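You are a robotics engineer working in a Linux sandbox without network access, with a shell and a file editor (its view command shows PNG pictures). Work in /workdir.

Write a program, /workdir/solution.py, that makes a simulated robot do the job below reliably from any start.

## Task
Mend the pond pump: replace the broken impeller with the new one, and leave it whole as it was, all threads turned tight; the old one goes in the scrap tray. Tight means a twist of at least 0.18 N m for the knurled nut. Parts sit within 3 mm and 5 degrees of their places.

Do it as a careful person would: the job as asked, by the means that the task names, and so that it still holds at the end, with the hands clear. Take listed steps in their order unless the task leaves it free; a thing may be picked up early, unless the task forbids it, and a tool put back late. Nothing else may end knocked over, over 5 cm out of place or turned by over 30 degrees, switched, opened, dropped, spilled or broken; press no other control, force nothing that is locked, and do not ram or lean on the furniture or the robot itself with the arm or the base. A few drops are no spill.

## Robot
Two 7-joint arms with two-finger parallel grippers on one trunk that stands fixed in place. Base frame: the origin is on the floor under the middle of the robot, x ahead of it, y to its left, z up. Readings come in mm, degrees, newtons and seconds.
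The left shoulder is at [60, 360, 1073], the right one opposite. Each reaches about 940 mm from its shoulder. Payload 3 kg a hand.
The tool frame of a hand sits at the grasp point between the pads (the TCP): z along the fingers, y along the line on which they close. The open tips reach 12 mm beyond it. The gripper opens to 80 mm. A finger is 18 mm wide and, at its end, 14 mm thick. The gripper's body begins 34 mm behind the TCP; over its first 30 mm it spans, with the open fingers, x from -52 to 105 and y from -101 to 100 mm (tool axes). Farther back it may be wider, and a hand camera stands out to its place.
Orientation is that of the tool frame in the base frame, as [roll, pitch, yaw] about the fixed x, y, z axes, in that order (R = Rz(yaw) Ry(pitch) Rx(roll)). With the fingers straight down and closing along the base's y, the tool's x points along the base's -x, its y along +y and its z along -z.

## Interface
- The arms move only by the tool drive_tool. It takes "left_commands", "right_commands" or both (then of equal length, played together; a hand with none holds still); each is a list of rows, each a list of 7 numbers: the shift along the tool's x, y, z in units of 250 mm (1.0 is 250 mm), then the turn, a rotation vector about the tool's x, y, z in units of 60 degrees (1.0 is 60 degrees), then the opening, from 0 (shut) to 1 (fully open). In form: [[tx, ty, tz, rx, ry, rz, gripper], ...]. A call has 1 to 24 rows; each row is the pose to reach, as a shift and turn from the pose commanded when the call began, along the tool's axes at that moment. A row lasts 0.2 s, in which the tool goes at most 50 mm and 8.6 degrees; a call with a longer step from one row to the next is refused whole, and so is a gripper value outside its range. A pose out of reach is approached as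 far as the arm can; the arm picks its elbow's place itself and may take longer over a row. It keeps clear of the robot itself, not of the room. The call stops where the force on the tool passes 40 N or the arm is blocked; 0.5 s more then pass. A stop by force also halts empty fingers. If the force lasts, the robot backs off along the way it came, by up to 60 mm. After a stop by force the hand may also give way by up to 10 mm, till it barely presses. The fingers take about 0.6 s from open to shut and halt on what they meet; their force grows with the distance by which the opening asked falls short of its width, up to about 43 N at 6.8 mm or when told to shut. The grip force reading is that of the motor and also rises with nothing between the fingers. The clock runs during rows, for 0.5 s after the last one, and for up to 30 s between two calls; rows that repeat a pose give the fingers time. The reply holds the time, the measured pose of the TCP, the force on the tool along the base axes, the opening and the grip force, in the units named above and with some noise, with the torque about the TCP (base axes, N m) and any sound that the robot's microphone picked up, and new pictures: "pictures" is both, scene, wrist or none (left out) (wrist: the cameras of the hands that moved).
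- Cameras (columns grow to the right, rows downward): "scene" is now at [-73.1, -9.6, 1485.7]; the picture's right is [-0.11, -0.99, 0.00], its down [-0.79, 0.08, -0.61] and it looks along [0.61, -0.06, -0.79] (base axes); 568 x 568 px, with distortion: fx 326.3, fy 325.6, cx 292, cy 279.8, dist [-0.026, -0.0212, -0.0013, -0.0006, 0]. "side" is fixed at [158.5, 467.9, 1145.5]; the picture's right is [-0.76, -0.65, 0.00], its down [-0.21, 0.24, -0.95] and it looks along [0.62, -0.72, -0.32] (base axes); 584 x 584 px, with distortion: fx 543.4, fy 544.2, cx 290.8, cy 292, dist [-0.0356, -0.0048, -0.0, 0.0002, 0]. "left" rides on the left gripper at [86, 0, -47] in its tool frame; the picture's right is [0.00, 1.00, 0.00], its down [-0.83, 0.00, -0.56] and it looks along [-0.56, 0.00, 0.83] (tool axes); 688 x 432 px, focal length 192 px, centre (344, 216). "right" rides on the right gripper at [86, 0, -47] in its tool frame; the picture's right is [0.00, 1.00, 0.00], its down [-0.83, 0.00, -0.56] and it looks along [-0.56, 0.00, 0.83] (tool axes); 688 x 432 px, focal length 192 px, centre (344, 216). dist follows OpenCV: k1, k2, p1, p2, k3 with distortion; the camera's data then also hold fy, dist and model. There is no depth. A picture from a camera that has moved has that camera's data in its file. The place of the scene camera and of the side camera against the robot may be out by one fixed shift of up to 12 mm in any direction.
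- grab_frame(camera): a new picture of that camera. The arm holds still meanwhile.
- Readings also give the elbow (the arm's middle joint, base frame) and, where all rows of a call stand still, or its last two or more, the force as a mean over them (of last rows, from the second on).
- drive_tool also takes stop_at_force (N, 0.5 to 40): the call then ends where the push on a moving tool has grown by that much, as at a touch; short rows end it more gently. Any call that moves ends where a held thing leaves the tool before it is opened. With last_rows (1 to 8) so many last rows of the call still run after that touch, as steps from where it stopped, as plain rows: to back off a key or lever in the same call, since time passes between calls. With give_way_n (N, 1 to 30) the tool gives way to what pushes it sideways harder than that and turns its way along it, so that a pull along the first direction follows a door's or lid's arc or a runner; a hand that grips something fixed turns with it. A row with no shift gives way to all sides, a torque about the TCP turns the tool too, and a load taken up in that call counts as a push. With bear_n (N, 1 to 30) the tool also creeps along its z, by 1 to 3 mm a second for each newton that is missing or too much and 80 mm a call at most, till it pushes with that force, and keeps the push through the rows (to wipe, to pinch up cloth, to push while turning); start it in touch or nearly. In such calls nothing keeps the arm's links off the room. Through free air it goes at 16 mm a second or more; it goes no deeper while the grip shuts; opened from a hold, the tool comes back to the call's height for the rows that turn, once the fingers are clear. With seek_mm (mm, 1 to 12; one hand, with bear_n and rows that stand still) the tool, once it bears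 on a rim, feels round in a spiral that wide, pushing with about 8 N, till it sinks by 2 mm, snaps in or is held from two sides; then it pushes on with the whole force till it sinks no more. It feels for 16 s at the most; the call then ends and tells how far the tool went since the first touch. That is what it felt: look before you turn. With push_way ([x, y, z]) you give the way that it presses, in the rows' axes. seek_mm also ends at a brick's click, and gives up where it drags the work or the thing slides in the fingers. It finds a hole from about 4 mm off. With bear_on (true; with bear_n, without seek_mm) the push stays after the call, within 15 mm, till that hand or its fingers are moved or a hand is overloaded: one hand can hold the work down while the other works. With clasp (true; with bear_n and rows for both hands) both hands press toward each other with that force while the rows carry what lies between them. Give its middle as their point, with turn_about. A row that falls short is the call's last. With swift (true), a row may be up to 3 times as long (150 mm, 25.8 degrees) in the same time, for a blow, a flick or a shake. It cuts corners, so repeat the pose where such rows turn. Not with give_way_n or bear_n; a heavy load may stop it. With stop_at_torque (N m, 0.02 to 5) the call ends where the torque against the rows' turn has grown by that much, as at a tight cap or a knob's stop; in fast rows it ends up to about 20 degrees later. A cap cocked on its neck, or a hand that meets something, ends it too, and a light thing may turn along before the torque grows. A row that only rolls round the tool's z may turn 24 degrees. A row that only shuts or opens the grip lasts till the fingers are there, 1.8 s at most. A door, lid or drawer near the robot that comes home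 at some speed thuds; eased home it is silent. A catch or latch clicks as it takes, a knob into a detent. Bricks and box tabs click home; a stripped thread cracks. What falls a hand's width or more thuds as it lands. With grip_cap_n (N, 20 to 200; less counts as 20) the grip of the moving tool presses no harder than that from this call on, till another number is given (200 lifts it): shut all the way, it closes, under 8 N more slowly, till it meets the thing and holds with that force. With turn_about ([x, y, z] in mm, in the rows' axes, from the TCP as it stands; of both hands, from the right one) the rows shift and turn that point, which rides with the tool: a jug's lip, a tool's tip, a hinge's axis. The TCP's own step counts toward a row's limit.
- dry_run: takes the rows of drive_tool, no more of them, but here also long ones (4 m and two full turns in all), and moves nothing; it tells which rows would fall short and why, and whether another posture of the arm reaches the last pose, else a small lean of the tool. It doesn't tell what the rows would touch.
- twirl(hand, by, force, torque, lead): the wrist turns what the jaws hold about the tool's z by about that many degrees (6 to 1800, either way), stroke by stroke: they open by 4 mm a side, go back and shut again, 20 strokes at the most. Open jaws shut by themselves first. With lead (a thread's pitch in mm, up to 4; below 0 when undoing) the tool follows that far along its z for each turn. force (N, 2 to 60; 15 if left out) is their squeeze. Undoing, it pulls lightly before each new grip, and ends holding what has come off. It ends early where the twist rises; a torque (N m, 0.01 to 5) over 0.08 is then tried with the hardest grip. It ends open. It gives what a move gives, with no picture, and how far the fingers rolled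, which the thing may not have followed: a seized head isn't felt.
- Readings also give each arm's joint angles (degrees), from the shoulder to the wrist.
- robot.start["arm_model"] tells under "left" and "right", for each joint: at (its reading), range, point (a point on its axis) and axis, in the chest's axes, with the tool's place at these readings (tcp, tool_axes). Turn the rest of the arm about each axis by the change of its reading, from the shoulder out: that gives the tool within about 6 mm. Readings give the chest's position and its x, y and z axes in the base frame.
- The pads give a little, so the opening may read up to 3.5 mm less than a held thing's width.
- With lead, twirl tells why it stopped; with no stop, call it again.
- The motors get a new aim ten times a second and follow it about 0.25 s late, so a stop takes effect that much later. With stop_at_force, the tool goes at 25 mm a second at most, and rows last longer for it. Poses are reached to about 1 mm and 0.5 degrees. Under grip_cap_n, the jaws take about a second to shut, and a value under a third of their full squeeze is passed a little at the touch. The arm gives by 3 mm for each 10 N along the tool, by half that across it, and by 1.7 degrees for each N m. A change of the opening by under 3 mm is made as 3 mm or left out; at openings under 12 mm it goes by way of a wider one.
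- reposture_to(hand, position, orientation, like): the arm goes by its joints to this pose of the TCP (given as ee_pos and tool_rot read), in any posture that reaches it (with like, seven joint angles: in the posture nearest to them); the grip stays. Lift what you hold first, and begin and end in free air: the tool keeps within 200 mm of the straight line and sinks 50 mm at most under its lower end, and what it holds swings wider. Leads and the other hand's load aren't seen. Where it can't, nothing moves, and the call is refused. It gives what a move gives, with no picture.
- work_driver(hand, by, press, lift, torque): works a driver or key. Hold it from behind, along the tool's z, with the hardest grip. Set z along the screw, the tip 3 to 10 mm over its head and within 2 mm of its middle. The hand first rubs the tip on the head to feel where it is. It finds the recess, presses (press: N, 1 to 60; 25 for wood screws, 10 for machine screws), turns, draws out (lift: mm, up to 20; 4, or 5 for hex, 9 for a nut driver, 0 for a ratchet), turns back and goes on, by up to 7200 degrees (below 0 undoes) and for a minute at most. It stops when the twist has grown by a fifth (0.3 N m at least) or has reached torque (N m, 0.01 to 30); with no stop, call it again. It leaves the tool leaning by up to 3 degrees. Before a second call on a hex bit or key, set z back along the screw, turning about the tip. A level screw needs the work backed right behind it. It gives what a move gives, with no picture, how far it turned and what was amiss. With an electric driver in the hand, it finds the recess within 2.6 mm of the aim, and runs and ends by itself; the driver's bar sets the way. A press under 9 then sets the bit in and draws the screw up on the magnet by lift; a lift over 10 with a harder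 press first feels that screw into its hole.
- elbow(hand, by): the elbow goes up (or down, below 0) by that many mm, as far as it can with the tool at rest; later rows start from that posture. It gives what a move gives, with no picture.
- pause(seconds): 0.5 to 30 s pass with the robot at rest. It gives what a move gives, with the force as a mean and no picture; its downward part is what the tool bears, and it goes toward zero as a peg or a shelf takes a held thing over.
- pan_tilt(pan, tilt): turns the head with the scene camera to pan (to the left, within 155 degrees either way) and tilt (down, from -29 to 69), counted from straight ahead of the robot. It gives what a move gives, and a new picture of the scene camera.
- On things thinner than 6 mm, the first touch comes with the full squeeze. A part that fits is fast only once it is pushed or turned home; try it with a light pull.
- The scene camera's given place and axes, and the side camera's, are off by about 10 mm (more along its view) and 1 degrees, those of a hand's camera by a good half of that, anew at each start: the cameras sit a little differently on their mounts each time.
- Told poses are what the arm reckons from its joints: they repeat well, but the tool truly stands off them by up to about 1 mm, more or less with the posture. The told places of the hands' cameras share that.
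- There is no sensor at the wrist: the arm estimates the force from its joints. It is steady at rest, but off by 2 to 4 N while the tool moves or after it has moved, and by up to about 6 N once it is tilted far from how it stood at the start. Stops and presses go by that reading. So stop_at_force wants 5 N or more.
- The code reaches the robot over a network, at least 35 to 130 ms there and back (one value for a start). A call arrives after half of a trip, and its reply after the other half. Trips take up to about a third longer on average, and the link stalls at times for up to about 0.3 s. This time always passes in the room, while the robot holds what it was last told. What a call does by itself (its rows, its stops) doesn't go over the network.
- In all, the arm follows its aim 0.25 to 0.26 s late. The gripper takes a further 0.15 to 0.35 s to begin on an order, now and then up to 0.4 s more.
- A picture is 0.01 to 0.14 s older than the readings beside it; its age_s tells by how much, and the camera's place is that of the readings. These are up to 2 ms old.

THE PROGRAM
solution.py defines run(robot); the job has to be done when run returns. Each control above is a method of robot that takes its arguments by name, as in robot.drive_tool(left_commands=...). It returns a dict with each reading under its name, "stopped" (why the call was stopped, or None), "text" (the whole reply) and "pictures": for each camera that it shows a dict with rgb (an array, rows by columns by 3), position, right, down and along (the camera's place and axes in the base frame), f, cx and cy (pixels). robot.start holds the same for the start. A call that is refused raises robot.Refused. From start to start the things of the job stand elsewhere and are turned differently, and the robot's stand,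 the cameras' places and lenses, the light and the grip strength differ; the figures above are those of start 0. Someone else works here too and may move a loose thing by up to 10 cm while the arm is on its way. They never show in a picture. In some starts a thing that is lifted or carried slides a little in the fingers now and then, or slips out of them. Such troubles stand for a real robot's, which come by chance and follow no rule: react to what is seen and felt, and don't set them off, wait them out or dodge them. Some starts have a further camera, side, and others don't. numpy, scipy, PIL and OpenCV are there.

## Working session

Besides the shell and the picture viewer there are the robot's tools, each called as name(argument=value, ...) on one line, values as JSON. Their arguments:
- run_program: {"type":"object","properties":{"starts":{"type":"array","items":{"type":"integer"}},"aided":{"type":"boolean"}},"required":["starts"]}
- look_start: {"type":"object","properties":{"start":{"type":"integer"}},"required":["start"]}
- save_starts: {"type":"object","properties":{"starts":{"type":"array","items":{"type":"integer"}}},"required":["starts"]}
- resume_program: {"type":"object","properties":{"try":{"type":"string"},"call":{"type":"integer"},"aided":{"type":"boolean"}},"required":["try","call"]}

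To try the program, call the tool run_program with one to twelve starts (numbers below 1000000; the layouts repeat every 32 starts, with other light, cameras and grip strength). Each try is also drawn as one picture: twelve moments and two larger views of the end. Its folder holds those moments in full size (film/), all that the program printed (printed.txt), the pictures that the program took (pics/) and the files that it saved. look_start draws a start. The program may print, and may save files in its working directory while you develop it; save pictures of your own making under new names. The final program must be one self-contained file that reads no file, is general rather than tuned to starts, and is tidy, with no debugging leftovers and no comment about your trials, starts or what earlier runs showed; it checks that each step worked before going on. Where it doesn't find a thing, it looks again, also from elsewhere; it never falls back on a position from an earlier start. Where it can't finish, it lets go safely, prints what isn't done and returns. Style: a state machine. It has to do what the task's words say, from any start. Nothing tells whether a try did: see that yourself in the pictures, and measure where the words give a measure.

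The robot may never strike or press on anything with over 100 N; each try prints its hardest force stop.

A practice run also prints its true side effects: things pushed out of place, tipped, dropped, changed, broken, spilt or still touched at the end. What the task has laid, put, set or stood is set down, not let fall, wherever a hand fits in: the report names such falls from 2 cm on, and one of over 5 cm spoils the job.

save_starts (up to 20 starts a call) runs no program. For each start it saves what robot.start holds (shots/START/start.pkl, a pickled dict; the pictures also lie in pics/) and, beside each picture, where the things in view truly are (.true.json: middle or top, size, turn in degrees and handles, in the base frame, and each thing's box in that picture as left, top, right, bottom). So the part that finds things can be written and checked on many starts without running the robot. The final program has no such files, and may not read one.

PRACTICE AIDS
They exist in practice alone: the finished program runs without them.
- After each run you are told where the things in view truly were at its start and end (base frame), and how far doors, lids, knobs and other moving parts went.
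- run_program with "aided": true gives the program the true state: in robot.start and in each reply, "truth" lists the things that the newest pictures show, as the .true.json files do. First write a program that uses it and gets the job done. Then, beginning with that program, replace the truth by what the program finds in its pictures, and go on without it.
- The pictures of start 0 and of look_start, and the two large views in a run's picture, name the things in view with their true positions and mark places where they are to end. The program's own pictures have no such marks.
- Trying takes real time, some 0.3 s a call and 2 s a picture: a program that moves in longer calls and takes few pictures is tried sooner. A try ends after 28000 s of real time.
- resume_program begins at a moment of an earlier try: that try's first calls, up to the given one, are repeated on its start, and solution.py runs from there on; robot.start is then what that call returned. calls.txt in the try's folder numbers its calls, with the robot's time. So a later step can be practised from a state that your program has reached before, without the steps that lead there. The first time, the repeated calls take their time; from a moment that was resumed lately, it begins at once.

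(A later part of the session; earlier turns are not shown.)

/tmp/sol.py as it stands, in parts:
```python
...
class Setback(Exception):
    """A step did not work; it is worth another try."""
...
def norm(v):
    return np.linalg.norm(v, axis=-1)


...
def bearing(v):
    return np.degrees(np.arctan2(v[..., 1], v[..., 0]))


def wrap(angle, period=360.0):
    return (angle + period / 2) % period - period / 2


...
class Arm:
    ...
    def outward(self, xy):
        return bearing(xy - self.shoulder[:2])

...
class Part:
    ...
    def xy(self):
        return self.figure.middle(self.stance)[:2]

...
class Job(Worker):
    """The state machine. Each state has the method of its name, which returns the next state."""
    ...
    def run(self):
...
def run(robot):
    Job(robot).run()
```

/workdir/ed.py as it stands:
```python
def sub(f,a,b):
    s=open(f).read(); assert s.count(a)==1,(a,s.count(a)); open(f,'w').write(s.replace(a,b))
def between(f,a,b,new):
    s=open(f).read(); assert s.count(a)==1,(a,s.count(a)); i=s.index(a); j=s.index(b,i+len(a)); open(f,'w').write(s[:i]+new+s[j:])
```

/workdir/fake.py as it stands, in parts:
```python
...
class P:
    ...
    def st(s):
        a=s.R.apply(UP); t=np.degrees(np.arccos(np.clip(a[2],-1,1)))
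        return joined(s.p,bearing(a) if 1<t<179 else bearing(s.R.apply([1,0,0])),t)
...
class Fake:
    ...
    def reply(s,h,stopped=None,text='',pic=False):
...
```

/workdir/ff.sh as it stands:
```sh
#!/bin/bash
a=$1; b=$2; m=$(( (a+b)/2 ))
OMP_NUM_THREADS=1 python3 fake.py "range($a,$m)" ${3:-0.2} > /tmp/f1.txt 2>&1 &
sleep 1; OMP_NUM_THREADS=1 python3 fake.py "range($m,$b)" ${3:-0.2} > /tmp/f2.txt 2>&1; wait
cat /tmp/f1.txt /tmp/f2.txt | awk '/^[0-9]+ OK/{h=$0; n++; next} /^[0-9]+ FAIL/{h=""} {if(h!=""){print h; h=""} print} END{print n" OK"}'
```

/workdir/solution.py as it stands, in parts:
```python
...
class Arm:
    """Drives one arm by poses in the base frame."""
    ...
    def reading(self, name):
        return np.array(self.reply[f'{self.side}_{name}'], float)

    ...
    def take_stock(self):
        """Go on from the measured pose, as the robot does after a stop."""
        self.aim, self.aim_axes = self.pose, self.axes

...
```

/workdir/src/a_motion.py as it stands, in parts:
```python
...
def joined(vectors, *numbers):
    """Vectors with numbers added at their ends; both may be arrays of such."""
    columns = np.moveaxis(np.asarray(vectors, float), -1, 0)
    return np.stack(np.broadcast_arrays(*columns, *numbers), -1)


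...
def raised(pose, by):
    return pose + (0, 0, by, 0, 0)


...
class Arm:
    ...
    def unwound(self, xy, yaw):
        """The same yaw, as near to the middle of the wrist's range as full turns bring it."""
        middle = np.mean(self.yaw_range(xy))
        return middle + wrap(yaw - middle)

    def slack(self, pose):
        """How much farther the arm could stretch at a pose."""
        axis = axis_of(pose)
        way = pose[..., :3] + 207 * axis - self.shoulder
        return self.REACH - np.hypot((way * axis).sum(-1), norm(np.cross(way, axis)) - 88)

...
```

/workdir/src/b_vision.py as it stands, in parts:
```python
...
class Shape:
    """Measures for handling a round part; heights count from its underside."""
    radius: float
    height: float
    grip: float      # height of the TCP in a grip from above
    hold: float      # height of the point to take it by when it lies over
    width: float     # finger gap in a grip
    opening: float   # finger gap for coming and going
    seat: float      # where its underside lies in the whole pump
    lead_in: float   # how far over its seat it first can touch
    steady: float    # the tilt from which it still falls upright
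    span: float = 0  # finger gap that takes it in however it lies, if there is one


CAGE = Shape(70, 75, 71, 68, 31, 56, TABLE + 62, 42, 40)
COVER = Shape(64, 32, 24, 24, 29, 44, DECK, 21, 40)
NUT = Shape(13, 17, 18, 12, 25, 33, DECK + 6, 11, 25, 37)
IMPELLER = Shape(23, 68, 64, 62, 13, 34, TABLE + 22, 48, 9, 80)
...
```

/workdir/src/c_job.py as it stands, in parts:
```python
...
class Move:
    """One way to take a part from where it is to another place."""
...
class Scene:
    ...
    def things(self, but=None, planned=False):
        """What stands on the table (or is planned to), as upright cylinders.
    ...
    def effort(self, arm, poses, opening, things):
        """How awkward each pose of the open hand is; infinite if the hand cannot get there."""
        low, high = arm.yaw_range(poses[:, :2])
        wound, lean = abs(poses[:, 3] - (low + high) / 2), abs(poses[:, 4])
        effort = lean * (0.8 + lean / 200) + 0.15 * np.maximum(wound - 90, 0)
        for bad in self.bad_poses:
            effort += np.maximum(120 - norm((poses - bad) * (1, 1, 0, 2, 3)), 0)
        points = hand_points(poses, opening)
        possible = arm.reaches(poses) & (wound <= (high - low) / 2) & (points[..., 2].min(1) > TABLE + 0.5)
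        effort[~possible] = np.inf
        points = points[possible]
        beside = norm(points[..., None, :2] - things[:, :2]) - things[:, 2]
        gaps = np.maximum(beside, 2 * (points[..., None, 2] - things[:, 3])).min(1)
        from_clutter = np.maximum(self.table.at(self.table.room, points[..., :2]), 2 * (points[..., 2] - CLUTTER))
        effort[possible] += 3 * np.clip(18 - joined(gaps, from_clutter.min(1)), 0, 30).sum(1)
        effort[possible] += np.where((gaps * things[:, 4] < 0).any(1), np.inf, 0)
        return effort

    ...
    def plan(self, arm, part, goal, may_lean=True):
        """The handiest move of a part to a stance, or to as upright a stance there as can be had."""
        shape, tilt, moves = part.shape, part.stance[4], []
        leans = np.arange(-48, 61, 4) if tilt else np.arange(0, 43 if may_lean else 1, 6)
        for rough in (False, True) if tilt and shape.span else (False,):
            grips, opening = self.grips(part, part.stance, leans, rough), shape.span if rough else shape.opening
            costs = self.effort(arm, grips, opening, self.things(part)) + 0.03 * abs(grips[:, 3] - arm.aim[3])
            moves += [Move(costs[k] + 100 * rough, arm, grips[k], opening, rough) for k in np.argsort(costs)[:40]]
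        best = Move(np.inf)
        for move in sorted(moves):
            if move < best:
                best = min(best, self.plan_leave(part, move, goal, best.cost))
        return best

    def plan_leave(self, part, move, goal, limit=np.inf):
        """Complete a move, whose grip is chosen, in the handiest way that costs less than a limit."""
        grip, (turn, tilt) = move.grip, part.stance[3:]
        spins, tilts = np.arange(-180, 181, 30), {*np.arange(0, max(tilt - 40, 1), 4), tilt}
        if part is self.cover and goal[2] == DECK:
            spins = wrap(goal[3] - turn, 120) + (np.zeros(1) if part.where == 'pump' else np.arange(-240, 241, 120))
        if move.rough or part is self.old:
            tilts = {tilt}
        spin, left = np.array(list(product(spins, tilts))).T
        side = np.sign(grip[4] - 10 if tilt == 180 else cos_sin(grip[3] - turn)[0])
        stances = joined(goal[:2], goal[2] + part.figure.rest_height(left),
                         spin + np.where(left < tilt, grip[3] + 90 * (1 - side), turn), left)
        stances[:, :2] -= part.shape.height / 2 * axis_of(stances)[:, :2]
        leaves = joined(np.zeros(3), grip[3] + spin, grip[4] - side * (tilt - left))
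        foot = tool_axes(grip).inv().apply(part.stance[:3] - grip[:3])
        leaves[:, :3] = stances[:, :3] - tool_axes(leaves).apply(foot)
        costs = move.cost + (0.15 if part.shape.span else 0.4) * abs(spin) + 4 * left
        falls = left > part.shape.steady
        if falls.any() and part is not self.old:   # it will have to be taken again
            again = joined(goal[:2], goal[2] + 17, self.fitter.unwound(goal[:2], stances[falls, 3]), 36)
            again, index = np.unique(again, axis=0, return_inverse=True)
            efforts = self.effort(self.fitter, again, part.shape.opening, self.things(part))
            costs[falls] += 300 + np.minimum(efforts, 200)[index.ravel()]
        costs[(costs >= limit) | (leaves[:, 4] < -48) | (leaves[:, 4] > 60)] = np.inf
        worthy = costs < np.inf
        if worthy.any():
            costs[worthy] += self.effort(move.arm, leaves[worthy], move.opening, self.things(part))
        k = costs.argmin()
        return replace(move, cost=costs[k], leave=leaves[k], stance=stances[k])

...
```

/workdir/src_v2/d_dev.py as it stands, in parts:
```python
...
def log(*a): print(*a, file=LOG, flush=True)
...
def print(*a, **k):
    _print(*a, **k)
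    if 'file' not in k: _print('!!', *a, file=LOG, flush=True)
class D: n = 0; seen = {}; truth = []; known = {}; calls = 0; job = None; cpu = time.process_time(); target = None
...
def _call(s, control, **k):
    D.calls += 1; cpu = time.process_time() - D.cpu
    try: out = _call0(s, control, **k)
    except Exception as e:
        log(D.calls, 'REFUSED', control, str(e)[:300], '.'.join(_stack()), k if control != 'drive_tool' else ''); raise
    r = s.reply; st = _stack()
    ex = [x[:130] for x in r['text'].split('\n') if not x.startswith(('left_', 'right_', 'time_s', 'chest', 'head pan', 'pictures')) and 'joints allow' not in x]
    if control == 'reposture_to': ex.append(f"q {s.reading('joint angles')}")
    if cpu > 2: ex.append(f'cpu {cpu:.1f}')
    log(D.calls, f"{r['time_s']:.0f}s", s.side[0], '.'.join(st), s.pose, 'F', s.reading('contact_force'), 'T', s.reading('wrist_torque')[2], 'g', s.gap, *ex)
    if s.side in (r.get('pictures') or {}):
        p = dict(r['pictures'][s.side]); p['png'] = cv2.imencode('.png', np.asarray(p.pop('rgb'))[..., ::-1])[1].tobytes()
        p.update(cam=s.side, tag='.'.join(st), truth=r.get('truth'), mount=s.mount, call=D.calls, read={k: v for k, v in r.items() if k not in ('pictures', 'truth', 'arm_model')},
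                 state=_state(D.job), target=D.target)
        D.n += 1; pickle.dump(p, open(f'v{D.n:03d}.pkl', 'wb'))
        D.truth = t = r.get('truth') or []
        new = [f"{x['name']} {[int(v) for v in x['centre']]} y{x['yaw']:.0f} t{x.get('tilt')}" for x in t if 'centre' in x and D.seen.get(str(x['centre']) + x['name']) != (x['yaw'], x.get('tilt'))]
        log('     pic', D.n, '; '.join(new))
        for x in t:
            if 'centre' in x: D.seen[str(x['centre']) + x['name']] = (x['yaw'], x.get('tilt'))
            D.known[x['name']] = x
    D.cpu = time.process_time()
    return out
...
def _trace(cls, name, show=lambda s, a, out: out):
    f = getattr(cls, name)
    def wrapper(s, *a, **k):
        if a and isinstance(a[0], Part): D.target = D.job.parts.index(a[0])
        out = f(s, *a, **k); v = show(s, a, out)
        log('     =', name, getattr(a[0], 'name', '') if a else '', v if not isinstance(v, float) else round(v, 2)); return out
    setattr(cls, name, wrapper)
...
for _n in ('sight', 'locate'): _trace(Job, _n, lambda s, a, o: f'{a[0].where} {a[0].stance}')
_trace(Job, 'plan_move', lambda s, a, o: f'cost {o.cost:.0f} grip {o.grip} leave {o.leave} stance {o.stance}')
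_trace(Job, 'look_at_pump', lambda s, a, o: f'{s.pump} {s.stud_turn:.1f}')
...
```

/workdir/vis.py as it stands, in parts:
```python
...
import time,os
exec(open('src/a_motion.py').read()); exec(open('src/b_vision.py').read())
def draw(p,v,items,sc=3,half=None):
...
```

```bash
cd /workdir && cat > dbg3.py <<'E'
import sys,io,contextlib,traceback
import fake; from fake import *
def go(n,slip=0.2):
    W=fake.W=Fake(n,slip,False); W.job=j=Job(W); L=[]
    fs=Job.free_spot
    def f(s,part,also=None,toward=None):
        o=fs(s,part,also,toward)
        if also and also is not s.fitter: L.append(f'{part.name[:3]} {o[:2]} {also.side[0]} slack {also.slack(raised(o,64)):.0f}/{s.fitter.slack(raised(o,64)):.0f}')
        return o
    Job.free_spot=f
    with contextlib.redirect_stdout(io.StringIO()): j.run()
    Job.free_spot=fs
    if L: print(n,'pump',j.pump,'bench',j.bench,'tray',j.tray,[(p.name[-6:],p.xy.round().tolist()) for p in j.parts if p.where=='table'],list(dict.fromkeys(L)))
for n in eval(sys.argv[1]): go(n,float(sys.argv[2]))
E
python3 dbg3.py "[58]" 0.2;  python3 dbg3.py "range(32,48)" 0 & sleep 2; python3 dbg3.py "range(48,64)" 0; wait
```

```text
58 pump [730.2 221. ] bench [730. 221.] tray [855. -45.] [('r cage', [658.0, 572.0]), (' cover', [626.0, 396.0]), ('ed nut', [786.0, 380.0]), ('ed nut', [630.0, 93.0]), ('ed nut', [714.0, -12.0]), ('peller', [698.0, 60.0]), ('peller', [579.0, 265.0])] ['bro [698.  60.] r slack 19/78']
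32 pump [676.  -82.7] bench [676.3 -82.9] tray [ 746. -339.] [] ['new [658.  76.] l slack 121/43']
33 pump [646.9 139.8] bench [647.  140.1] tray [798. -65.] [] ['bro [658. -20.] r slack 95/74', 'bro [658. -28.] r slack 99/70']
34 pump [814.1 141.3] bench [746.  160.8] tray [ 822. -138.] [] ['bro [634.  76.] r slack 62/142', 'bro [626.  68.] r slack 73/146']
35 pump [755.8 -52.2] bench [713.2 -70.9] tray [ 807. -290.] [] ['new [666.  84.] l slack 117/32']
36 pump [764.1 203.8] bench [764.1 204. ] tray [852. -64.] [('r cage', [746.0, 588.0]), (' cover', [666.0, 364.0]), ('ed nut', [794.0, 372.0]), ('ed nut', [642.0, 84.0]), ('ed nut', [602.0, 252.0]), ('peller', [706.0, 44.0]), ('peller', [658.0, 482.0])] ['bro [706.  44.] r slack 21/64']
39 pump [757.5 -33.5] bench [707.  -57.3] tray [ 798. -246.] [] ['new [642.  92.] l slack 142/46']
40 pump [737.2 -70.8] bench [716.9 -79.6] tray [ 802. -302.] [] ['new [666.  76.] l slack 113/37']
41 pump [767.9 129. ] bench [739.  138.3] tray [ 818. -118.] [] ['bro [682. -12.] r slack 70/58']
42 pump [683.8  39.6] bench [684.  40.] tray [ 759. -237.] [] ['bro [602. 180.] r slack 18/211']
43 pump [727.1 161. ] bench [727. 161.] tray [778. -61.] [] ['bro [650.  12.] r slack 85/98']
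45 pump [709.5  94.9] bench [710.1  95.1] tray [ 849. -148.] [] ['bro [698. -68.] r slack 81/15', 'bro [706. -60.] r slack 71/13']
46 pump [738.2  90.9] bench [723.9  96.5] tray [ 849. -157.] [] ['bro [698. -68.] r slack 81/15']
47 pump [677.  146.4] bench [676.9 145.9] tray [ 768. -196.] [] ['bro [674. -20.] r slack 81/61']
48 pump [677.4 -50. ] bench [677.1 -50.1] tray [ 724. -320.] [] ['new [658. 108.] l slack 134/24']
49 pump [789.9  85.8] bench [728.7 108.8] tray [ 820. -185.] [] ['bro [618.  28.] r slack 103/133', 'bro [618.  12.] r slack 112/125']
50 pump [761.9  34. ] bench [707.9  59.3] tray [ 763. -221.] [] ['bro [586. -12.] r slack 152/138', 'bro [578. -20.] r slack 163/140']
51 pump [770.8  46.1] bench [713.5  71.6] tray [ 841. -180.] [] ['bro [682. -92.] r slack 105/14']
52 pump [792.2  64.2] bench [722.2  92.2] tray [ 799. -260.] [] ['bro [666. -60.] r slack 107/46']
53 pump [710.  211.9] bench [710.2 212.2] tray [829. -29.] [('r cage', [642.0, -68.0]), (' cover', [754.0, 412.0]), ('ed nut', [634.0, 364.0]), ('ed nut', [578.0, 324.0]), ('ed nut', [610.0, 428.0]), ('peller', [698.0, 52.0]), ('peller', [588.0, 515.0])] ['bro [706.  44.] r slack 21/64', 'bro [698.  52.] r slack 24/74']
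54 pump [800.2 -50.3] bench [718.9 -84. ] tray [ 814. -280.] [] ['new [682.  76.] l slack 99/24']
55 pump [748.8 194.8] bench [749.2 194.8] tray [808. -57.] [] ['bro [698.  36.] r slack 32/67']
56 pump [656.8 -82.9] bench [657.1 -82.7] tray [ 716. -386.] [] ['new [658.  84.] l slack 124/38']
58 pump [729.9 221.1] bench [730.1 221. ] tray [855. -45.] [('r cage', [658.0, 572.0]), (' cover', [626.0, 396.0]), ('ed nut', [786.0, 380.0]), ('ed nut', [626.0, 84.0]), ('ed nut', [714.0, -12.0]), ('peller', [698.0, 60.0]), ('peller', [579.0, 265.0])] ['bro [698.  60.] r slack 19/78']
59 pump [703.7 -24.3] bench [693.3 -29.7] tray [ 773. -315.] [] ['new [642. 124.] l slack 154/26']
60 pump [746.4 119.9] bench [734.3 124.4] tray [ 752. -135.] [] ['bro [658. -20.] r slack 95/74']
61 pump [721.2  -1.1] bench [687.8 -19.2] tray [ 810. -249.] [] ['new [626. 132.] l slack 172/33']
63 pump [704.3 -99. ] bench [704.2 -99. ] tray [ 730. -410.] [] ['new [666.  60.] l slack 107/46']
```

```bash
cd /workdir && python3 - <<'E'
from ed import *
f='src/c_job.py'
between(f,'''        shape, tilt, moves = part.shape''','''    def plan_leave(''','''        shape, tilt, best = part.shape, part.stance[4], Move(np.inf)
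        leans = np.arange(-48, 61, 4) if tilt else np.arange(0, 43 if may_lean else 1, 6)
        for rough in (False, True) if tilt and shape.span else (False,):
            grips, opening = self.grips(part, part.stance, leans, rough), shape.span if rough else shape.opening
            costs = self.effort(arm, grips, opening, self.things(part)) + 0.03 * abs(grips[:, 3] - arm.aim[3])
            costs += rough * (100 + shape.trouble(tilt))
            for k in np.argsort(costs):
                if costs[k] < best.cost:
                    move = Move(costs[k], arm, grips[k], opening, rough)
                    best = min(best, self.plan_leave(part, move, goal, best.cost))
        return best

''')
between(f,'''        costs = move.cost + (0.15 if''','''        k = costs.argmin()''','''        costs = move.cost + (0.15 if shape.span else 0.4) * abs(spin) + shape.trouble(left) * (not move.rough)
        costs[(costs >= limit) | (leaves[:, 4] < -48) | (leaves[:, 4] > 60)] = np.inf
        worthy = costs < np.inf
        if worthy.any():
            costs[worthy] += self.effort(move.arm, leaves[worthy], move.opening, self.things(part))
        lying = (costs < limit) & (left > shape.steady) & (part is not self.old)
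        if lying.any():   # it will have to be taken again
            again = joined(goal[:2], goal[2] + 17, self.fitter.unwound(goal[:2], stances[lying, 3]), 36)
            costs[lying] += np.minimum(self.effort(self.fitter, again, shape.opening, self.things(part)), 200)
''')
sub(f,"        grip, (turn, tilt) = move.grip, part.stance[3:]","        shape, grip, (turn, tilt) = part.shape, move.grip, part.stance[3:]")
sub('src/b_vision.py','''however it lies, if there is one
''','''however it lies, if there is one

    def trouble(self, tilt):
        """The cost of letting it go at a tilt."""
        return 4 * tilt + 300 * (tilt > self.steady)
''')
E
./ff.sh 32 64 0; ./ff.sh 64 128 0.2 | grep -v "hits cage"
```

```text
53 OK 480 calls 68 pics 967s cpu 10
      hand hits board @new_in.install.set_aside.pick.reach_round
      hand hits board @new_in.install.set_aside.pick.reach_round.creep
      hand hits board @new_in.install.set_aside.pick.shut_on.jaws
32 OK
Still running in the background as job /tmp/bash_jobs.1000/ea31ac7db427 (pid 5653).
```

```bash
cd /workdir && tail -n +6 /tmp/bash_jobs.1000/ea31ac7db427/stdout | grep -v "slipped out\|not where it was" | cut -c1-130; awk '/calls/{print $NF}' /tmp/f1.txt /tmp/f2.txt | sort -n | tail -5
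```

```text
65 OK 558 calls 106 pics 1133s cpu 18
      nut hits new @nuts_off.put.bring_over.travel
      nut hits new @nuts_off.put.feel_down.rise
      hand hits nut @new_in.install.set_aside.pick.shut_on.jaws
67 FAIL 54 calls 29 pics 120s cpu 9
      (slip cage to [902.6   3.4 740.  168.    0. ]) @cage_off.pick.lift.rise
      Trying to draw the pump within reach: the strainer cage is out of reach.
      Not done: draw the pump within reach; undo the nuts; take the cover off; put the broken impeller in the tray; seat the new i
68 FAIL 273 calls 63 pics 591s cpu 10
      (moved new to [653.5 531.4 740.  -37.7   0. ]) @survey.calibrate.look_round.look.travel
      (slip nut to [613.5 225.4 745.1  86.3  47. ]) @nuts_off.put.bring_over.travel
      (slip new to [ 766.3  335.8  749.6 -114.2   70. ]) @new_in.install.bring_over.travel
      (slip new to [842.1 187.2 784.2  48.2 125. ]) @new_in.install.bring_over.travel
      Trying to seat the new impeller: the new impeller is out of reach.
      Not done: seat the new impeller; seat the cover; turn the nuts tight; slide the pump back to its place; press the cage on
70 OK 520 calls 92 pics 1046s cpu 18
      nut hits new @nuts_off.put.bring_over.travel
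      nut hits new @nuts_off.put.feel_down.rise
71 FAIL 501 calls 90 pics 1010s cpu 14
      (slip cage to [ 928.3 -100.7  740.  -136.     0. ]) @cage_off.pick.lift.rise
      (moved new to [715.3 278.1 749.6  78.2  70. ]) @nuts_off.unscrew.stroke
      (slip old to [ 702.  -143.1  749.6 -161.7   70. ]) @old_out.put.bring_over.travel
      (slip old to [ 801.6 -342.9  749.6  -18.8   70. ]) @tidy_up.set_aside.put.bring_over.travel
      Trying to press the cage on: the strainer cage is out of reach.
      Not done: press the cage on
78 FAIL 275 calls 64 pics 593s cpu 17
      (slip old to [651.8 -25.6 784.2 -55.7 125. ]) @old_out.put.bring_over.travel
      (moved cover to [752.3 320.3 740.   30.2   0. ]) @old_out.pick.reach_round.creep
      (slip nut to [662.3  57.6 756.6 106.3 180. ]) @nuts_on.install.bring_over.travel
      Trying to turn the nuts tight: the knurled nut is out of reach.
      Not done: turn the nuts tight; slide the pump back to its place; press the cage on
82 OK 506 calls 86 pics 1020s cpu 6
83 FAIL 138 calls 27 pics 298s cpu 13
      (slip nut to [809.8 108.  740.  -55.7   0. ]) @nuts_off.put.bring_over.travel
      Trying to undo the nuts: the knurled nut is out of reach.
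      Not done: undo the nuts; take the cover off; put the broken impeller in the tray; seat the new impeller; seat the cover; tur
85 OK 540 calls 105 pics 1093s cpu 13
      hand hits board @new_in.install.set_aside.pick.reach_round
      hand hits board @new_in.install.set_aside.pick.reach_round.creep
      hand hits board @new_in.install.set_aside.pick.shut_on.jaws
86 FAIL 214 calls 38 pics 468s cpu 6
      (moved new to [969.1 273.7 784.2  86.6 125. ]) @survey.locate.scan.use.calibrate.look_round.look.travel
      (slip cover to [ 631.1 -230.8  740.    61.4    0. ]) @cover_off.put.bring_over.travel
      Trying to seat the new impeller: the new impeller is out of reach.
      Not done: seat the new impeller; seat the cover; turn the nuts tight; slide the pump back to its place; press the cage on
91 FAIL 280 calls 61 pics 596s cpu 14
      (moved cage to [ 645.6 -484.4  740.   -52.1    0. ]) @nuts_off.unscrew.stroke.jaws
      (slip nut to [727.5  95.5 740.   85.9   0. ]) @nuts_off.put.bring_over.travel
      (slip nut to [829.4  15.8 745.1  42.6  47. ]) @nuts_on.install.bring_over.travel
      Trying to turn the nuts tight: the knurled nut is out of reach.
      Not done: turn the nuts tight; slide the pump back to its place; press the cage on
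92 FAIL 257 calls 50 pics 545s cpu 8
      (moved nut to [646.  -77.1 745.1 -77.3  47. ]) @old_out.pick.reach_round.look.travel
      (slip cover to [ 687.6  257.6  740.  -147.1    0. ]) @cover_on.install.bring_over.travel
      Trying to seat the cover: the pump cover is out of reach.
      Not done: seat the cover; turn the nuts tight; slide the pump back to its place; press the cage on
93 OK 550 calls 108 pics 1116s cpu 20
94 OK 538 calls 104 pics 1080s cpu 12
      hand hits new @nuts_off.put.let_go.jaws
      hand hits new @nuts_off.put.let_go
96 OK 537 calls 107 pics 1097s cpu 20
      out of reach @new_in.install.set_aside.put.let_go
97 OK 528 calls 98 pics 1066s cpu 15
      cage hits new @tidy_up.set_aside.pick.shut_on.jaws
      cage hits new @tidy_up.set_aside.put.bring_over.travel
98 OK 587 calls 116 pics 1188s cpu 21
      hand hits cover @tidy_up.set_aside.pick.reach_round.creep
101 OK 499 calls 87 pics 992s cpu 9
      new hits nut @tidy_up.set_aside.pick.shut_on.jaws
103 OK 542 calls 101 pics 1113s cpu 13
      new hits nut @new_in.install.set_aside.put.bring_over.travel.creep
      new hits nut @new_in.install.set_aside.put.bring_over.travel
      new hits nut @new_in.install.set_aside.put.feel_down.rise
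      new hits nut @new_in.install.pick.shut_on.jaws
      new hits nut @new_in.install.bring_over.travel
107 FAIL 423 calls 79 pics 868s cpu 28
      (slip nut to [790.2 270.5 756.6 -68.3 180. ]) @nuts_off.put.bring_over.travel
      (moved cage to [ 568.4 -147.2  740.    -4.6    0. ]) @tidy_up.locate.examine.scan.look_round.look.travel
      (slip nut to [789.5 532.5 756.6  51.9 180. ]) @nuts_on.install.set_aside.put.bring_over.travel
      hand hits board @nuts_on.install.set_aside.pick.reach_round
      hand hits board @nuts_on.install.set_aside.pick.reach_round.creep
      hand hits board @nuts_on.install.set_aside.pick.shut_on.jaws
      (slip nut to [ 874.9  136.5  745.1 -124.3   47. ]) @nuts_on.install.bring_over.travel
      Trying to turn the nuts tight: the knurled nut is out of reach.
      Not done: turn the nuts tight; slide the pump back to its place; press the cage on
109 OK 530 calls 102 pics 1080s cpu 11
      cover hits new @cover_off.put.bring_over.travel
      cover hits new @cover_off.put.feel_down.rise
      hand hits cover @new_in.install.set_aside.pick.reach_round.creep
      hand hits cover @new_in.install.set_aside.pick.shut_on.jaws
110 FAIL 281 calls 62 pics 627s cpu 9
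      (slip nut to [663.2 -35.5 740.  -36.8   0. ]) @nuts_off.put.bring_over.travel
      (moved new to [ 800.5  385.2  749.6 -174.1   70. ]) @nuts_off.unscrew.stroke
      (slip old to [783.6 -56.  784.2 179.1 125. ]) @old_out.put.bring_over.travel
      (slip old to [776.3   1.8 740.   11.5   0. ]) @old_out.put.bring_over.travel
      hand hits old @tidy_up.set_aside.pick.reach_round.creep
      hand hits old @free_hand.jaws
      hand hits old @free_hand
      Trying to put the broken impeller in the tray: the broken impeller is out of reach.
      Trying to put the broken impeller in the tray: the fingers missed the broken impeller.
      Not done: put the broken impeller in the tray; seat the new impeller; seat the cover; turn the nuts tight; slide the pump ba
114 OK 532 calls 99 pics 1076s cpu 29
      hand hits new @nuts_off.put.bring_over.travel
      nut hits new @nuts_off.put.bring_over.travel
      nut hits new @nuts_off.put.feel_down.rise
      hand hits new @nuts_off.put.feel_down.rise
      hand hits new @nuts_off.put.let_go.jaws
      hand hits new @nuts_off.put.let_go
      new hits nut @new_in.install.pick.shut_on.jaws
      hand hits board @nuts_on.install.set_aside.pick.reach_round
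      hand hits board @nuts_on.install.set_aside.pick.reach_round.creep
      hand hits board @nuts_on.install.set_aside.pick.shut_on.jaws
124 FAIL 189 calls 34 pics 403s cpu 9
      (slip cage to [919.8 161.8 740.  156.8   0. ]) @cage_off.put.bring_over.travel
      (moved nut to [562.8 -18.1 740.  156.8   0. ]) @nuts_off.unscrew.reach_round_nut.reach_round.creep
      (slip old to [794.   56.6 784.2 -37.9 125. ]) @old_out.pick.lift.rise
      Trying to put the broken impeller in the tray: the strainer cage is out of reach.
      Not done: put the broken impeller in the tray; seat the new impeller; seat the cover; turn the nuts tight; slide the pump ba
53 OK
37
38
57
59
61
```

```bash
cd /workdir && cat > dbg.py <<'E'
import sys,io,contextlib,traceback
import fake; from fake import *
def go(n,slip=0.2):
    W=fake.W=Fake(n,slip,False); W.job=j=Job(W); errs=[]
    def init(s,t):
        if 'out of reach' in t:
            f=sys._getframe(1); errs.append((f.f_locals.get('part'),[f.name for f in traceback.extract_stack() if f.filename.endswith('sol.py')])); raise KeyboardInterrupt
    Setback.__init__=init
    with contextlib.redirect_stdout(io.StringIO()):
        try: j.run()
        except KeyboardInterrupt: pass
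    if not errs: print(n,'none'); return
    part,st=errs[0]
    print(n,part.name,part.stance,'xy',part.xy,'.'.join(st)); print('   pump',j.pump,'d',norm(part.xy-j.pump).round(),'bearing',wrap(bearing(part.xy-j.pump)-j.fitter.outward(j.pump)).round(),'tray',j.tray,'fitter',j.fitter.side,'slack',j.fitter.slack(joined(part.xy,756,0,0)).round())
    print('   others',[(p.name[-6:],p.where,p.xy.round().tolist()) for p in j.parts if p is not part and norm(p.xy-part.xy)<200])
    for a in j.arms:
        for rough in (0,1):
            g=j.grips(part,part.stance,np.arange(-48,61,4),rough); e=j.effort(a,g,part.shape.span if rough else part.shape.opening,j.things(part)); k=e.argmin()
            if a.slack(g).max()>0: print('  ',a.side,rough,'slack',a.slack(g).max().round(),'n',np.isfinite(e).sum(),e[k].round(),g[k])
    return j
if __name__=='__main__':
    for n in eval(sys.argv[1]): go(n)
E
python3 dbg.py "[78,83,91]" > /tmp/a & sleep 2; python3 dbg.py "[92,110,68]"; wait; cat /tmp/a
```

```text
92 pump cover [ 687.6  257.6  740.  -147.1    0. ] xy [687.6 257.6] run.tidy_up.set_aside.pick.reach_round.<lambda>.plan_move
   pump [745.9 120.1] d 149.0 bearing 132.0 tray [ 752. -135.] fitter left slack 139.0
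   others [('ed nut', 'table', [594.0, 212.0]), ('peller', 'pump', [746.0, 120.0])]
   left 0 slack 206.0 n 0 inf [ 687.6  257.6  764.  -327.1  -48. ]
   left 1 slack 212.0 n 71 10.0 [687.6 257.6 754.6 -87.1 -12. ]
110 broken impeller [776.4   2.  740.   11.5   0. ] xy [776.4   2. ] run.tidy_up.set_aside.pick.reach_round.<lambda>.plan_move
   pump [738.1  90.9] d 97.0 bearing -45.0 tray [ 849. -157.] fitter left slack -23.0
   others [('ed nut', 'table', [663.0, -35.0])]
   left 0 slack 69.0 n 0 inf [ 776.4    2.   802.  -348.5  -48. ]
   left 1 slack 61.0 n 0 inf [ 776.4    2.   755.7 -348.5  -48. ]
   right 0 slack 76.0 n 0 inf [ 776.4    2.   802.  -348.5  -48. ]
   right 1 slack 60.0 n 4 297.0 [776.4   2.  755.4  86.5 -20. ]
68 new impeller [842.  187.  784.2  48.2 125. ] xy [872.  220.6] run.tidy_up.set_aside
   pump [763.9 203.6] d 109.0 bearing 21.0 tray [852. -64.] fitter left slack -46.0
   others [('ed nut', 'table', [794.0, 372.0])]
   left 0 slack 4.0 n 0 inf [ 870.6  219.   755.7 -311.8  -48. ]
   left 1 slack 48.0 n 0 inf [ 860.6  207.8  755.7 -356.8  -48. ]
78 knurled nut [662.1  57.6 756.6 106.3 180. ] xy [662.1  57.6] run.tidy_up.set_aside
   pump [738.1  91. ] d 83.0 bearing -135.0 tray [ 849. -157.] fitter left slack 102.0
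   others [(' cover', 'pump', [738.0, 91.0]), ('peller', 'pump', [738.0, 91.0])]
   left 0 slack 178.0 n 0 inf [ 662.1   57.6  755.7 -358.7  -48. ]
   left 1 slack 178.0 n 0 inf [ 662.1   57.6  755.7 -358.7  -48. ]
   right 0 slack 125.0 n 0 inf [ 662.1   57.6  755.7 -358.7  -48. ]
   right 1 slack 125.0 n 0 inf [ 662.1   57.6  755.7 -358.7  -48. ]
83 knurled nut [809.9 108.  740.   -0.    0. ] xy [809.9 108. ] run.tidy_up.set_aside
   pump [713.7  71.2] d 103.0 bearing 45.0 tray [ 841. -180.] fitter left slack -14.0
   others [(' cover', 'pump', [714.0, 71.0]), ('ed nut', 'table', [818.0, 244.0]), ('ed nut', 'pump', [675.0, 38.0]), ('peller', 'pump', [714.0, 71.0]), ('peller', 'table', [745.0, 251.0])]
   left 0 slack 71.0 n 0 inf [ 809.9  108.   758.  -360.   -48. ]
   left 1 slack 71.0 n 0 inf [ 809.9  108.   755.7 -360.   -48. ]
91 knurled nut [829.4  15.9 745.1  42.6  47. ] xy [835.9  21.8] run.nuts_on.install.set_aside
   pump [704.2 -24.6] d 140.0 bearing -8.0 tray [ 773. -315.] fitter right slack -86.0
   others [(' cover', 'pump', [704.0, -25.0]), ('peller', 'pump', [704.0, -25.0])]
   left 1 slack 20.0 n 0 inf [ 834.    20.1  755.7 -347.4  -48. ]
   right 0 slack 4.0 n 0 inf [ 833.9   20.   755.7 -317.4  -48. ]
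   right 1 slack 4.0 n 0 inf [ 834.    20.1  755.7 -347.4  -48. ]
```

```bash
cd /workdir && python3 - <<'E'
import dbg; from dbg import *
j=go(92); print(j.things(j.cover)); print([(p.name,p.where,p.stance) for p in j.parts])
E
```

```text
92 pump cover [ 687.6  257.6  740.  -147.1    0. ] xy [687.6 257.6] run.tidy_up.set_aside.pick.reach_round.<lambda>.plan_move
   pump [745.9 120.1] d 149.0 bearing 132.0 tray [ 752. -135.] fitter left slack 139.0
   others [('ed nut', 'table', [594.0, 212.0]), ('peller', 'pump', [746.0, 120.0])]
   left 0 slack 206.0 n 0 inf [ 687.6  257.6  764.  -327.1  -48. ]
   left 1 slack 212.0 n 71 10.0 [687.6 257.6 754.6 -87.1 -12. ]
[[ 791.3  143.3    4.   827.     1. ]
 [ 703.1  147.9    4.   827.     1. ]
 [ 743.2   69.2    4.   827.     1. ]
 [ 745.9  120.1   70.   803.     1. ]
 [ 745.9  120.1   65.   810.     1. ]
 [ 722.   484.    69.7  791.5    1. ]
 [ 722.   484.    16.8  815.     1. ]
 [ 594.    28.     8.   748.     1. ]
 [ 594.    28.    13.5  757.6    1. ]
 [ 594.   212.     8.   748.     1. ]
 [ 594.   212.    13.5  757.6    1. ]
 [ 618.   -84.     8.   748.     1. ]
 [ 618.   -84.    13.5  757.6    1. ]
 [ 752.  -135.    11.   780.     1. ]
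 [ 752.  -135.    24.   782.     1. ]
 [ 752.  -135.     8.   812.     1. ]
 [ 745.9  120.1   11.   798.     1. ]
 [ 745.9  120.1   24.   800.     1. ]
 [ 745.9  120.1    8.   830.     1. ]
 [ 752.  -135.    80.   772.     0. ]
 [ 745.9  120.1  100.   795.     0. ]]
[('strainer cage', 'table', array([722., 484., 740.,   0.,   0.])), ('pump cover', 'table', array([ 687.6,  257.6,  740. , -147.1,    0. ])), ('knurled nut', 'table', array([594.,  28., 740.,  27.,   0.])), ('knurled nut', 'table', array([594., 212., 740.,  27.,   0.])), ('knurled nut', 'table', array([618., -84., 740.,  27.,   0.])), ('broken impeller', 'tray', array([ 752., -135.,  744.,   27.,    0.])), ('new impeller', 'pump', array([745.9, 120.1, 762. ,  27. ,   0. ]))]
```

```bash
cd /workdir && python3 - <<'E'
from ed import *
f='src/c_job.py'
sub('fake.py',"t=np.degrees(np.arccos(np.clip(a[2],-1,1)))","t=np.degrees(np.arccos(np.clip(a[2],-1,1))).round(2)")
sub(f,"        leans = np.arange(-48, 61, 4) if tilt else np.arange(0, 43 if may_lean else 1, 6)\n","        leans = np.arange(-48, 61, 4) if tilt or may_lean else [0]\n")
sub(f,"(gaps * things[:, 4] < 0).any(1)","(gaps * things[:, 4] < -1.5).any(1)")
d='src/d_dev.py'
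sub(d,"    if cpu > 2:","    if s.side == 'right' and s.reading('elbow')[1] < -400: ex.append(f\"elbow {s.reading('elbow')}\")\n    if cpu > 2:")
sub(d,"_trace(Job, 'plan_move'","_trace(Job, 'examine', lambda s, a, o: f'{o} {a[0].where} {a[0].stance}')\n_trace(Job, 'plan_move'")
E
cat > src/e_inject.py <<'E'


# ================= development only: let parts fall on purpose, to test the recovery
class I: rng = None; plan = {}; armed = None; count = {}
_lift0, _play0 = Job.lift, Arm.play
def _lift(s, part, move):
    if I.rng is None:
        I.rng = np.random.default_rng(int(np.asarray(s.robot.start['pictures']['scene']['rgb']).sum()))
        keys = [(k, w) for k in range(7) for w in ('pump', 'table') if (k, w) != (6, 'pump')]
        p = np.array([WEIGHTS[k] for k, w in keys], float)
        I.plan = {keys[i] for i in I.rng.choice(len(keys), DROPS, replace=False, p=p / p.sum())}
        log('INJECT plan', I.plan)
    key = (s.parts.index(part), part.where); start = s.arm.aim.copy(); I.armed = None
    _lift0(s, part, move)
    if key in I.plan:
        I.plan.remove(key); I.armed = (start, I.rng.uniform(50, 140))
def _play(s, path, picture=False, **options):
    if I.armed and D.job.held and not options:
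        far = [k for k, p in enumerate(path) if norm(p[:3] - I.armed[0][:3]) > I.armed[1]]
        if far:
            I.armed = None; k = far[0]
            if k > 0: _play0(s, path[:k])
            s.opening = s.gap + 10
            _play0(s, [(s.aim + path[k]) / 2, path[k], path[k], path[k], path[k]])
            log('INJECT drop', D.job.held.name, s.pose)
            s.opening = 0.0
            s.reply = dict(s.reply, stopped='the held thing left the tool'); s.take_stock()
            return s.reply['stopped']
    return _play0(s, path, picture, **options)
Job.lift, Arm.play = _lift, _play
WEIGHTS, DROPS = (0.7, 0.7, 1, 1, 1, 2, 4), 3
E
cat src/[a-e]_*.py > solution.py; python3 -c "import solution" && rm -f log.txt; ./ff.sh 32 40 0; grep -h -B2 -A3 "left the" data/017_*/log.txt | cut -c1-260 | head -30
```

```text
8 OK
163 336s l cover_off.pick.lift.rise [764.2 206.4 853.2 -44.    0.2] F [ 0.4 -0.7 -1.9] T -0.05 g 29.7
164 336s l cover_off.pick.lift.rise [764.  206.2 855.3 -44.    0.2] F [ 0.1 -0.2 -2.4] T -0.04 g 29.7
165 338s l cover_off.put.bring_over.travel [695.5 316.3 860.3 -44.1   0.1] F [ 1.9 -1.1  0.9] T 0.13 g 0.0 stopped in row 7 (left hand): the held thing left the tool; the commanded pose is now the measured one
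!! Trying to take the cover off: the pump cover slipped out of the fingers.
166 340s l free_hand.jaws [695.4 316.6 860.5 -44.1   0.1] F [ 1.7 -1.1  0.6] T 0.0 g 8.1
167 341s l free_hand [694.9 316.6 895.2 -44.    0.1] F [ 0.4 -1.5 -1.4] T -0.21 g 8.1
--
     = plan_move new impeller cost 27 grip [ 709.1  635.7  804.  -135.     0. ] leave [ 704.2  366.7  826.  -135.     0. ] stance [704.2 366.7 762.    0.    0. ]
196 409s l new_in.install.pick.shut_on.jaws [ 709.7  635.4  803.2 -135.2   -0.1] F [-2.5  1.1  0.5] T 0.04 g 13.3
197 411s l new_in.install.bring_over.travel [ 707.8  559.4  845.3 -135.1    0.1] F [-1.1 -0.5  0.3] T -0.03 g 0.0 stopped in row 6 (left hand): the held thing left the tool; the commanded pose is now the measured one
!! Trying to seat the new impeller: the new impeller slipped out of the fingers.
198 412s l free_hand.jaws [ 707.8  559.4  844.8 -135.1   -0.1] F [ 0.7 -0.4  0.8] T 0.02 g 8.0
199 414s l free_hand [ 707.7  559.5  879.1 -135.1   -0.1] F [-3.1 -1.1 -1. ] T -0.04 g 8.0
--
     = plan_move knurled nut cost 4 grip [610.4 228.6 758.   55.4   0. ] leave [695.7 416.5 840.1  85.4   0. ] stance [695.7 416.5 822.1 -19.6   0. ]
319 652s l nuts_on.install.pick.shut_on.jaws [611.4 228.2 756.7  55.1  -0.5] F [-2.   0.6 -1.1] T 0.12 g 24.8
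320 654s l nuts_on.install.bring_over.travel [651.5 320.1 856.6  69.8   0. ] F [-3.  -0.5  0.4] T -0.16 g 9.7 stopped in row 7 (left hand): the held thing left the tool; the commanded pose is now the measured one
!! Trying to turn the nuts tight: the knurled nut slipped out of the fingers.
321 655s l free_hand.jaws [651.4 319.8 856.5  69.8  -0.1] F [-3.2 -0.1  0.7] T -0.16 g 17.3
322 656s l free_hand [650.6 319.1 891.8  69.8   0. ] F [-0.4 -0.3  0.1] T -0.08 g 17.3
--
174 363s r nuts_off.unscrew.rise [664.1 -81.8 843.6 -28.3  -0.1] F [ 0.4 -0.6 -2.1] T -0.03 g 25.0
175 364s r nuts_off.lift.rise [663.7 -82.  854.6 -28.3  -0.1] F [ 1.  -0.7 -2.5] T -0.05 g 25.0
176 366s r nuts_off.put.bring_over.travel [ 673.6 -193.5  840.4  -28.3    0. ] F [ 1.4  0.6 -1. ] T -0.04 g 10.1 stopped in row 6 (right hand): the held thing left the tool; the commanded pose is now the measured one
!! Trying to undo the nuts: the knurled nut slipped out of the fingers.
177 368s r free_hand.jaws [ 673.6 -193.2  840.4  -28.3    0. ] F [ 1.6  0.9 -0.5] T -0.01 g 18.3
178 369s r free_hand [ 673.7 -193.3  875.3  -28.3   -0.1] F [ 1.5 -0.8 -1.9] T -0.09 g 18.3
```

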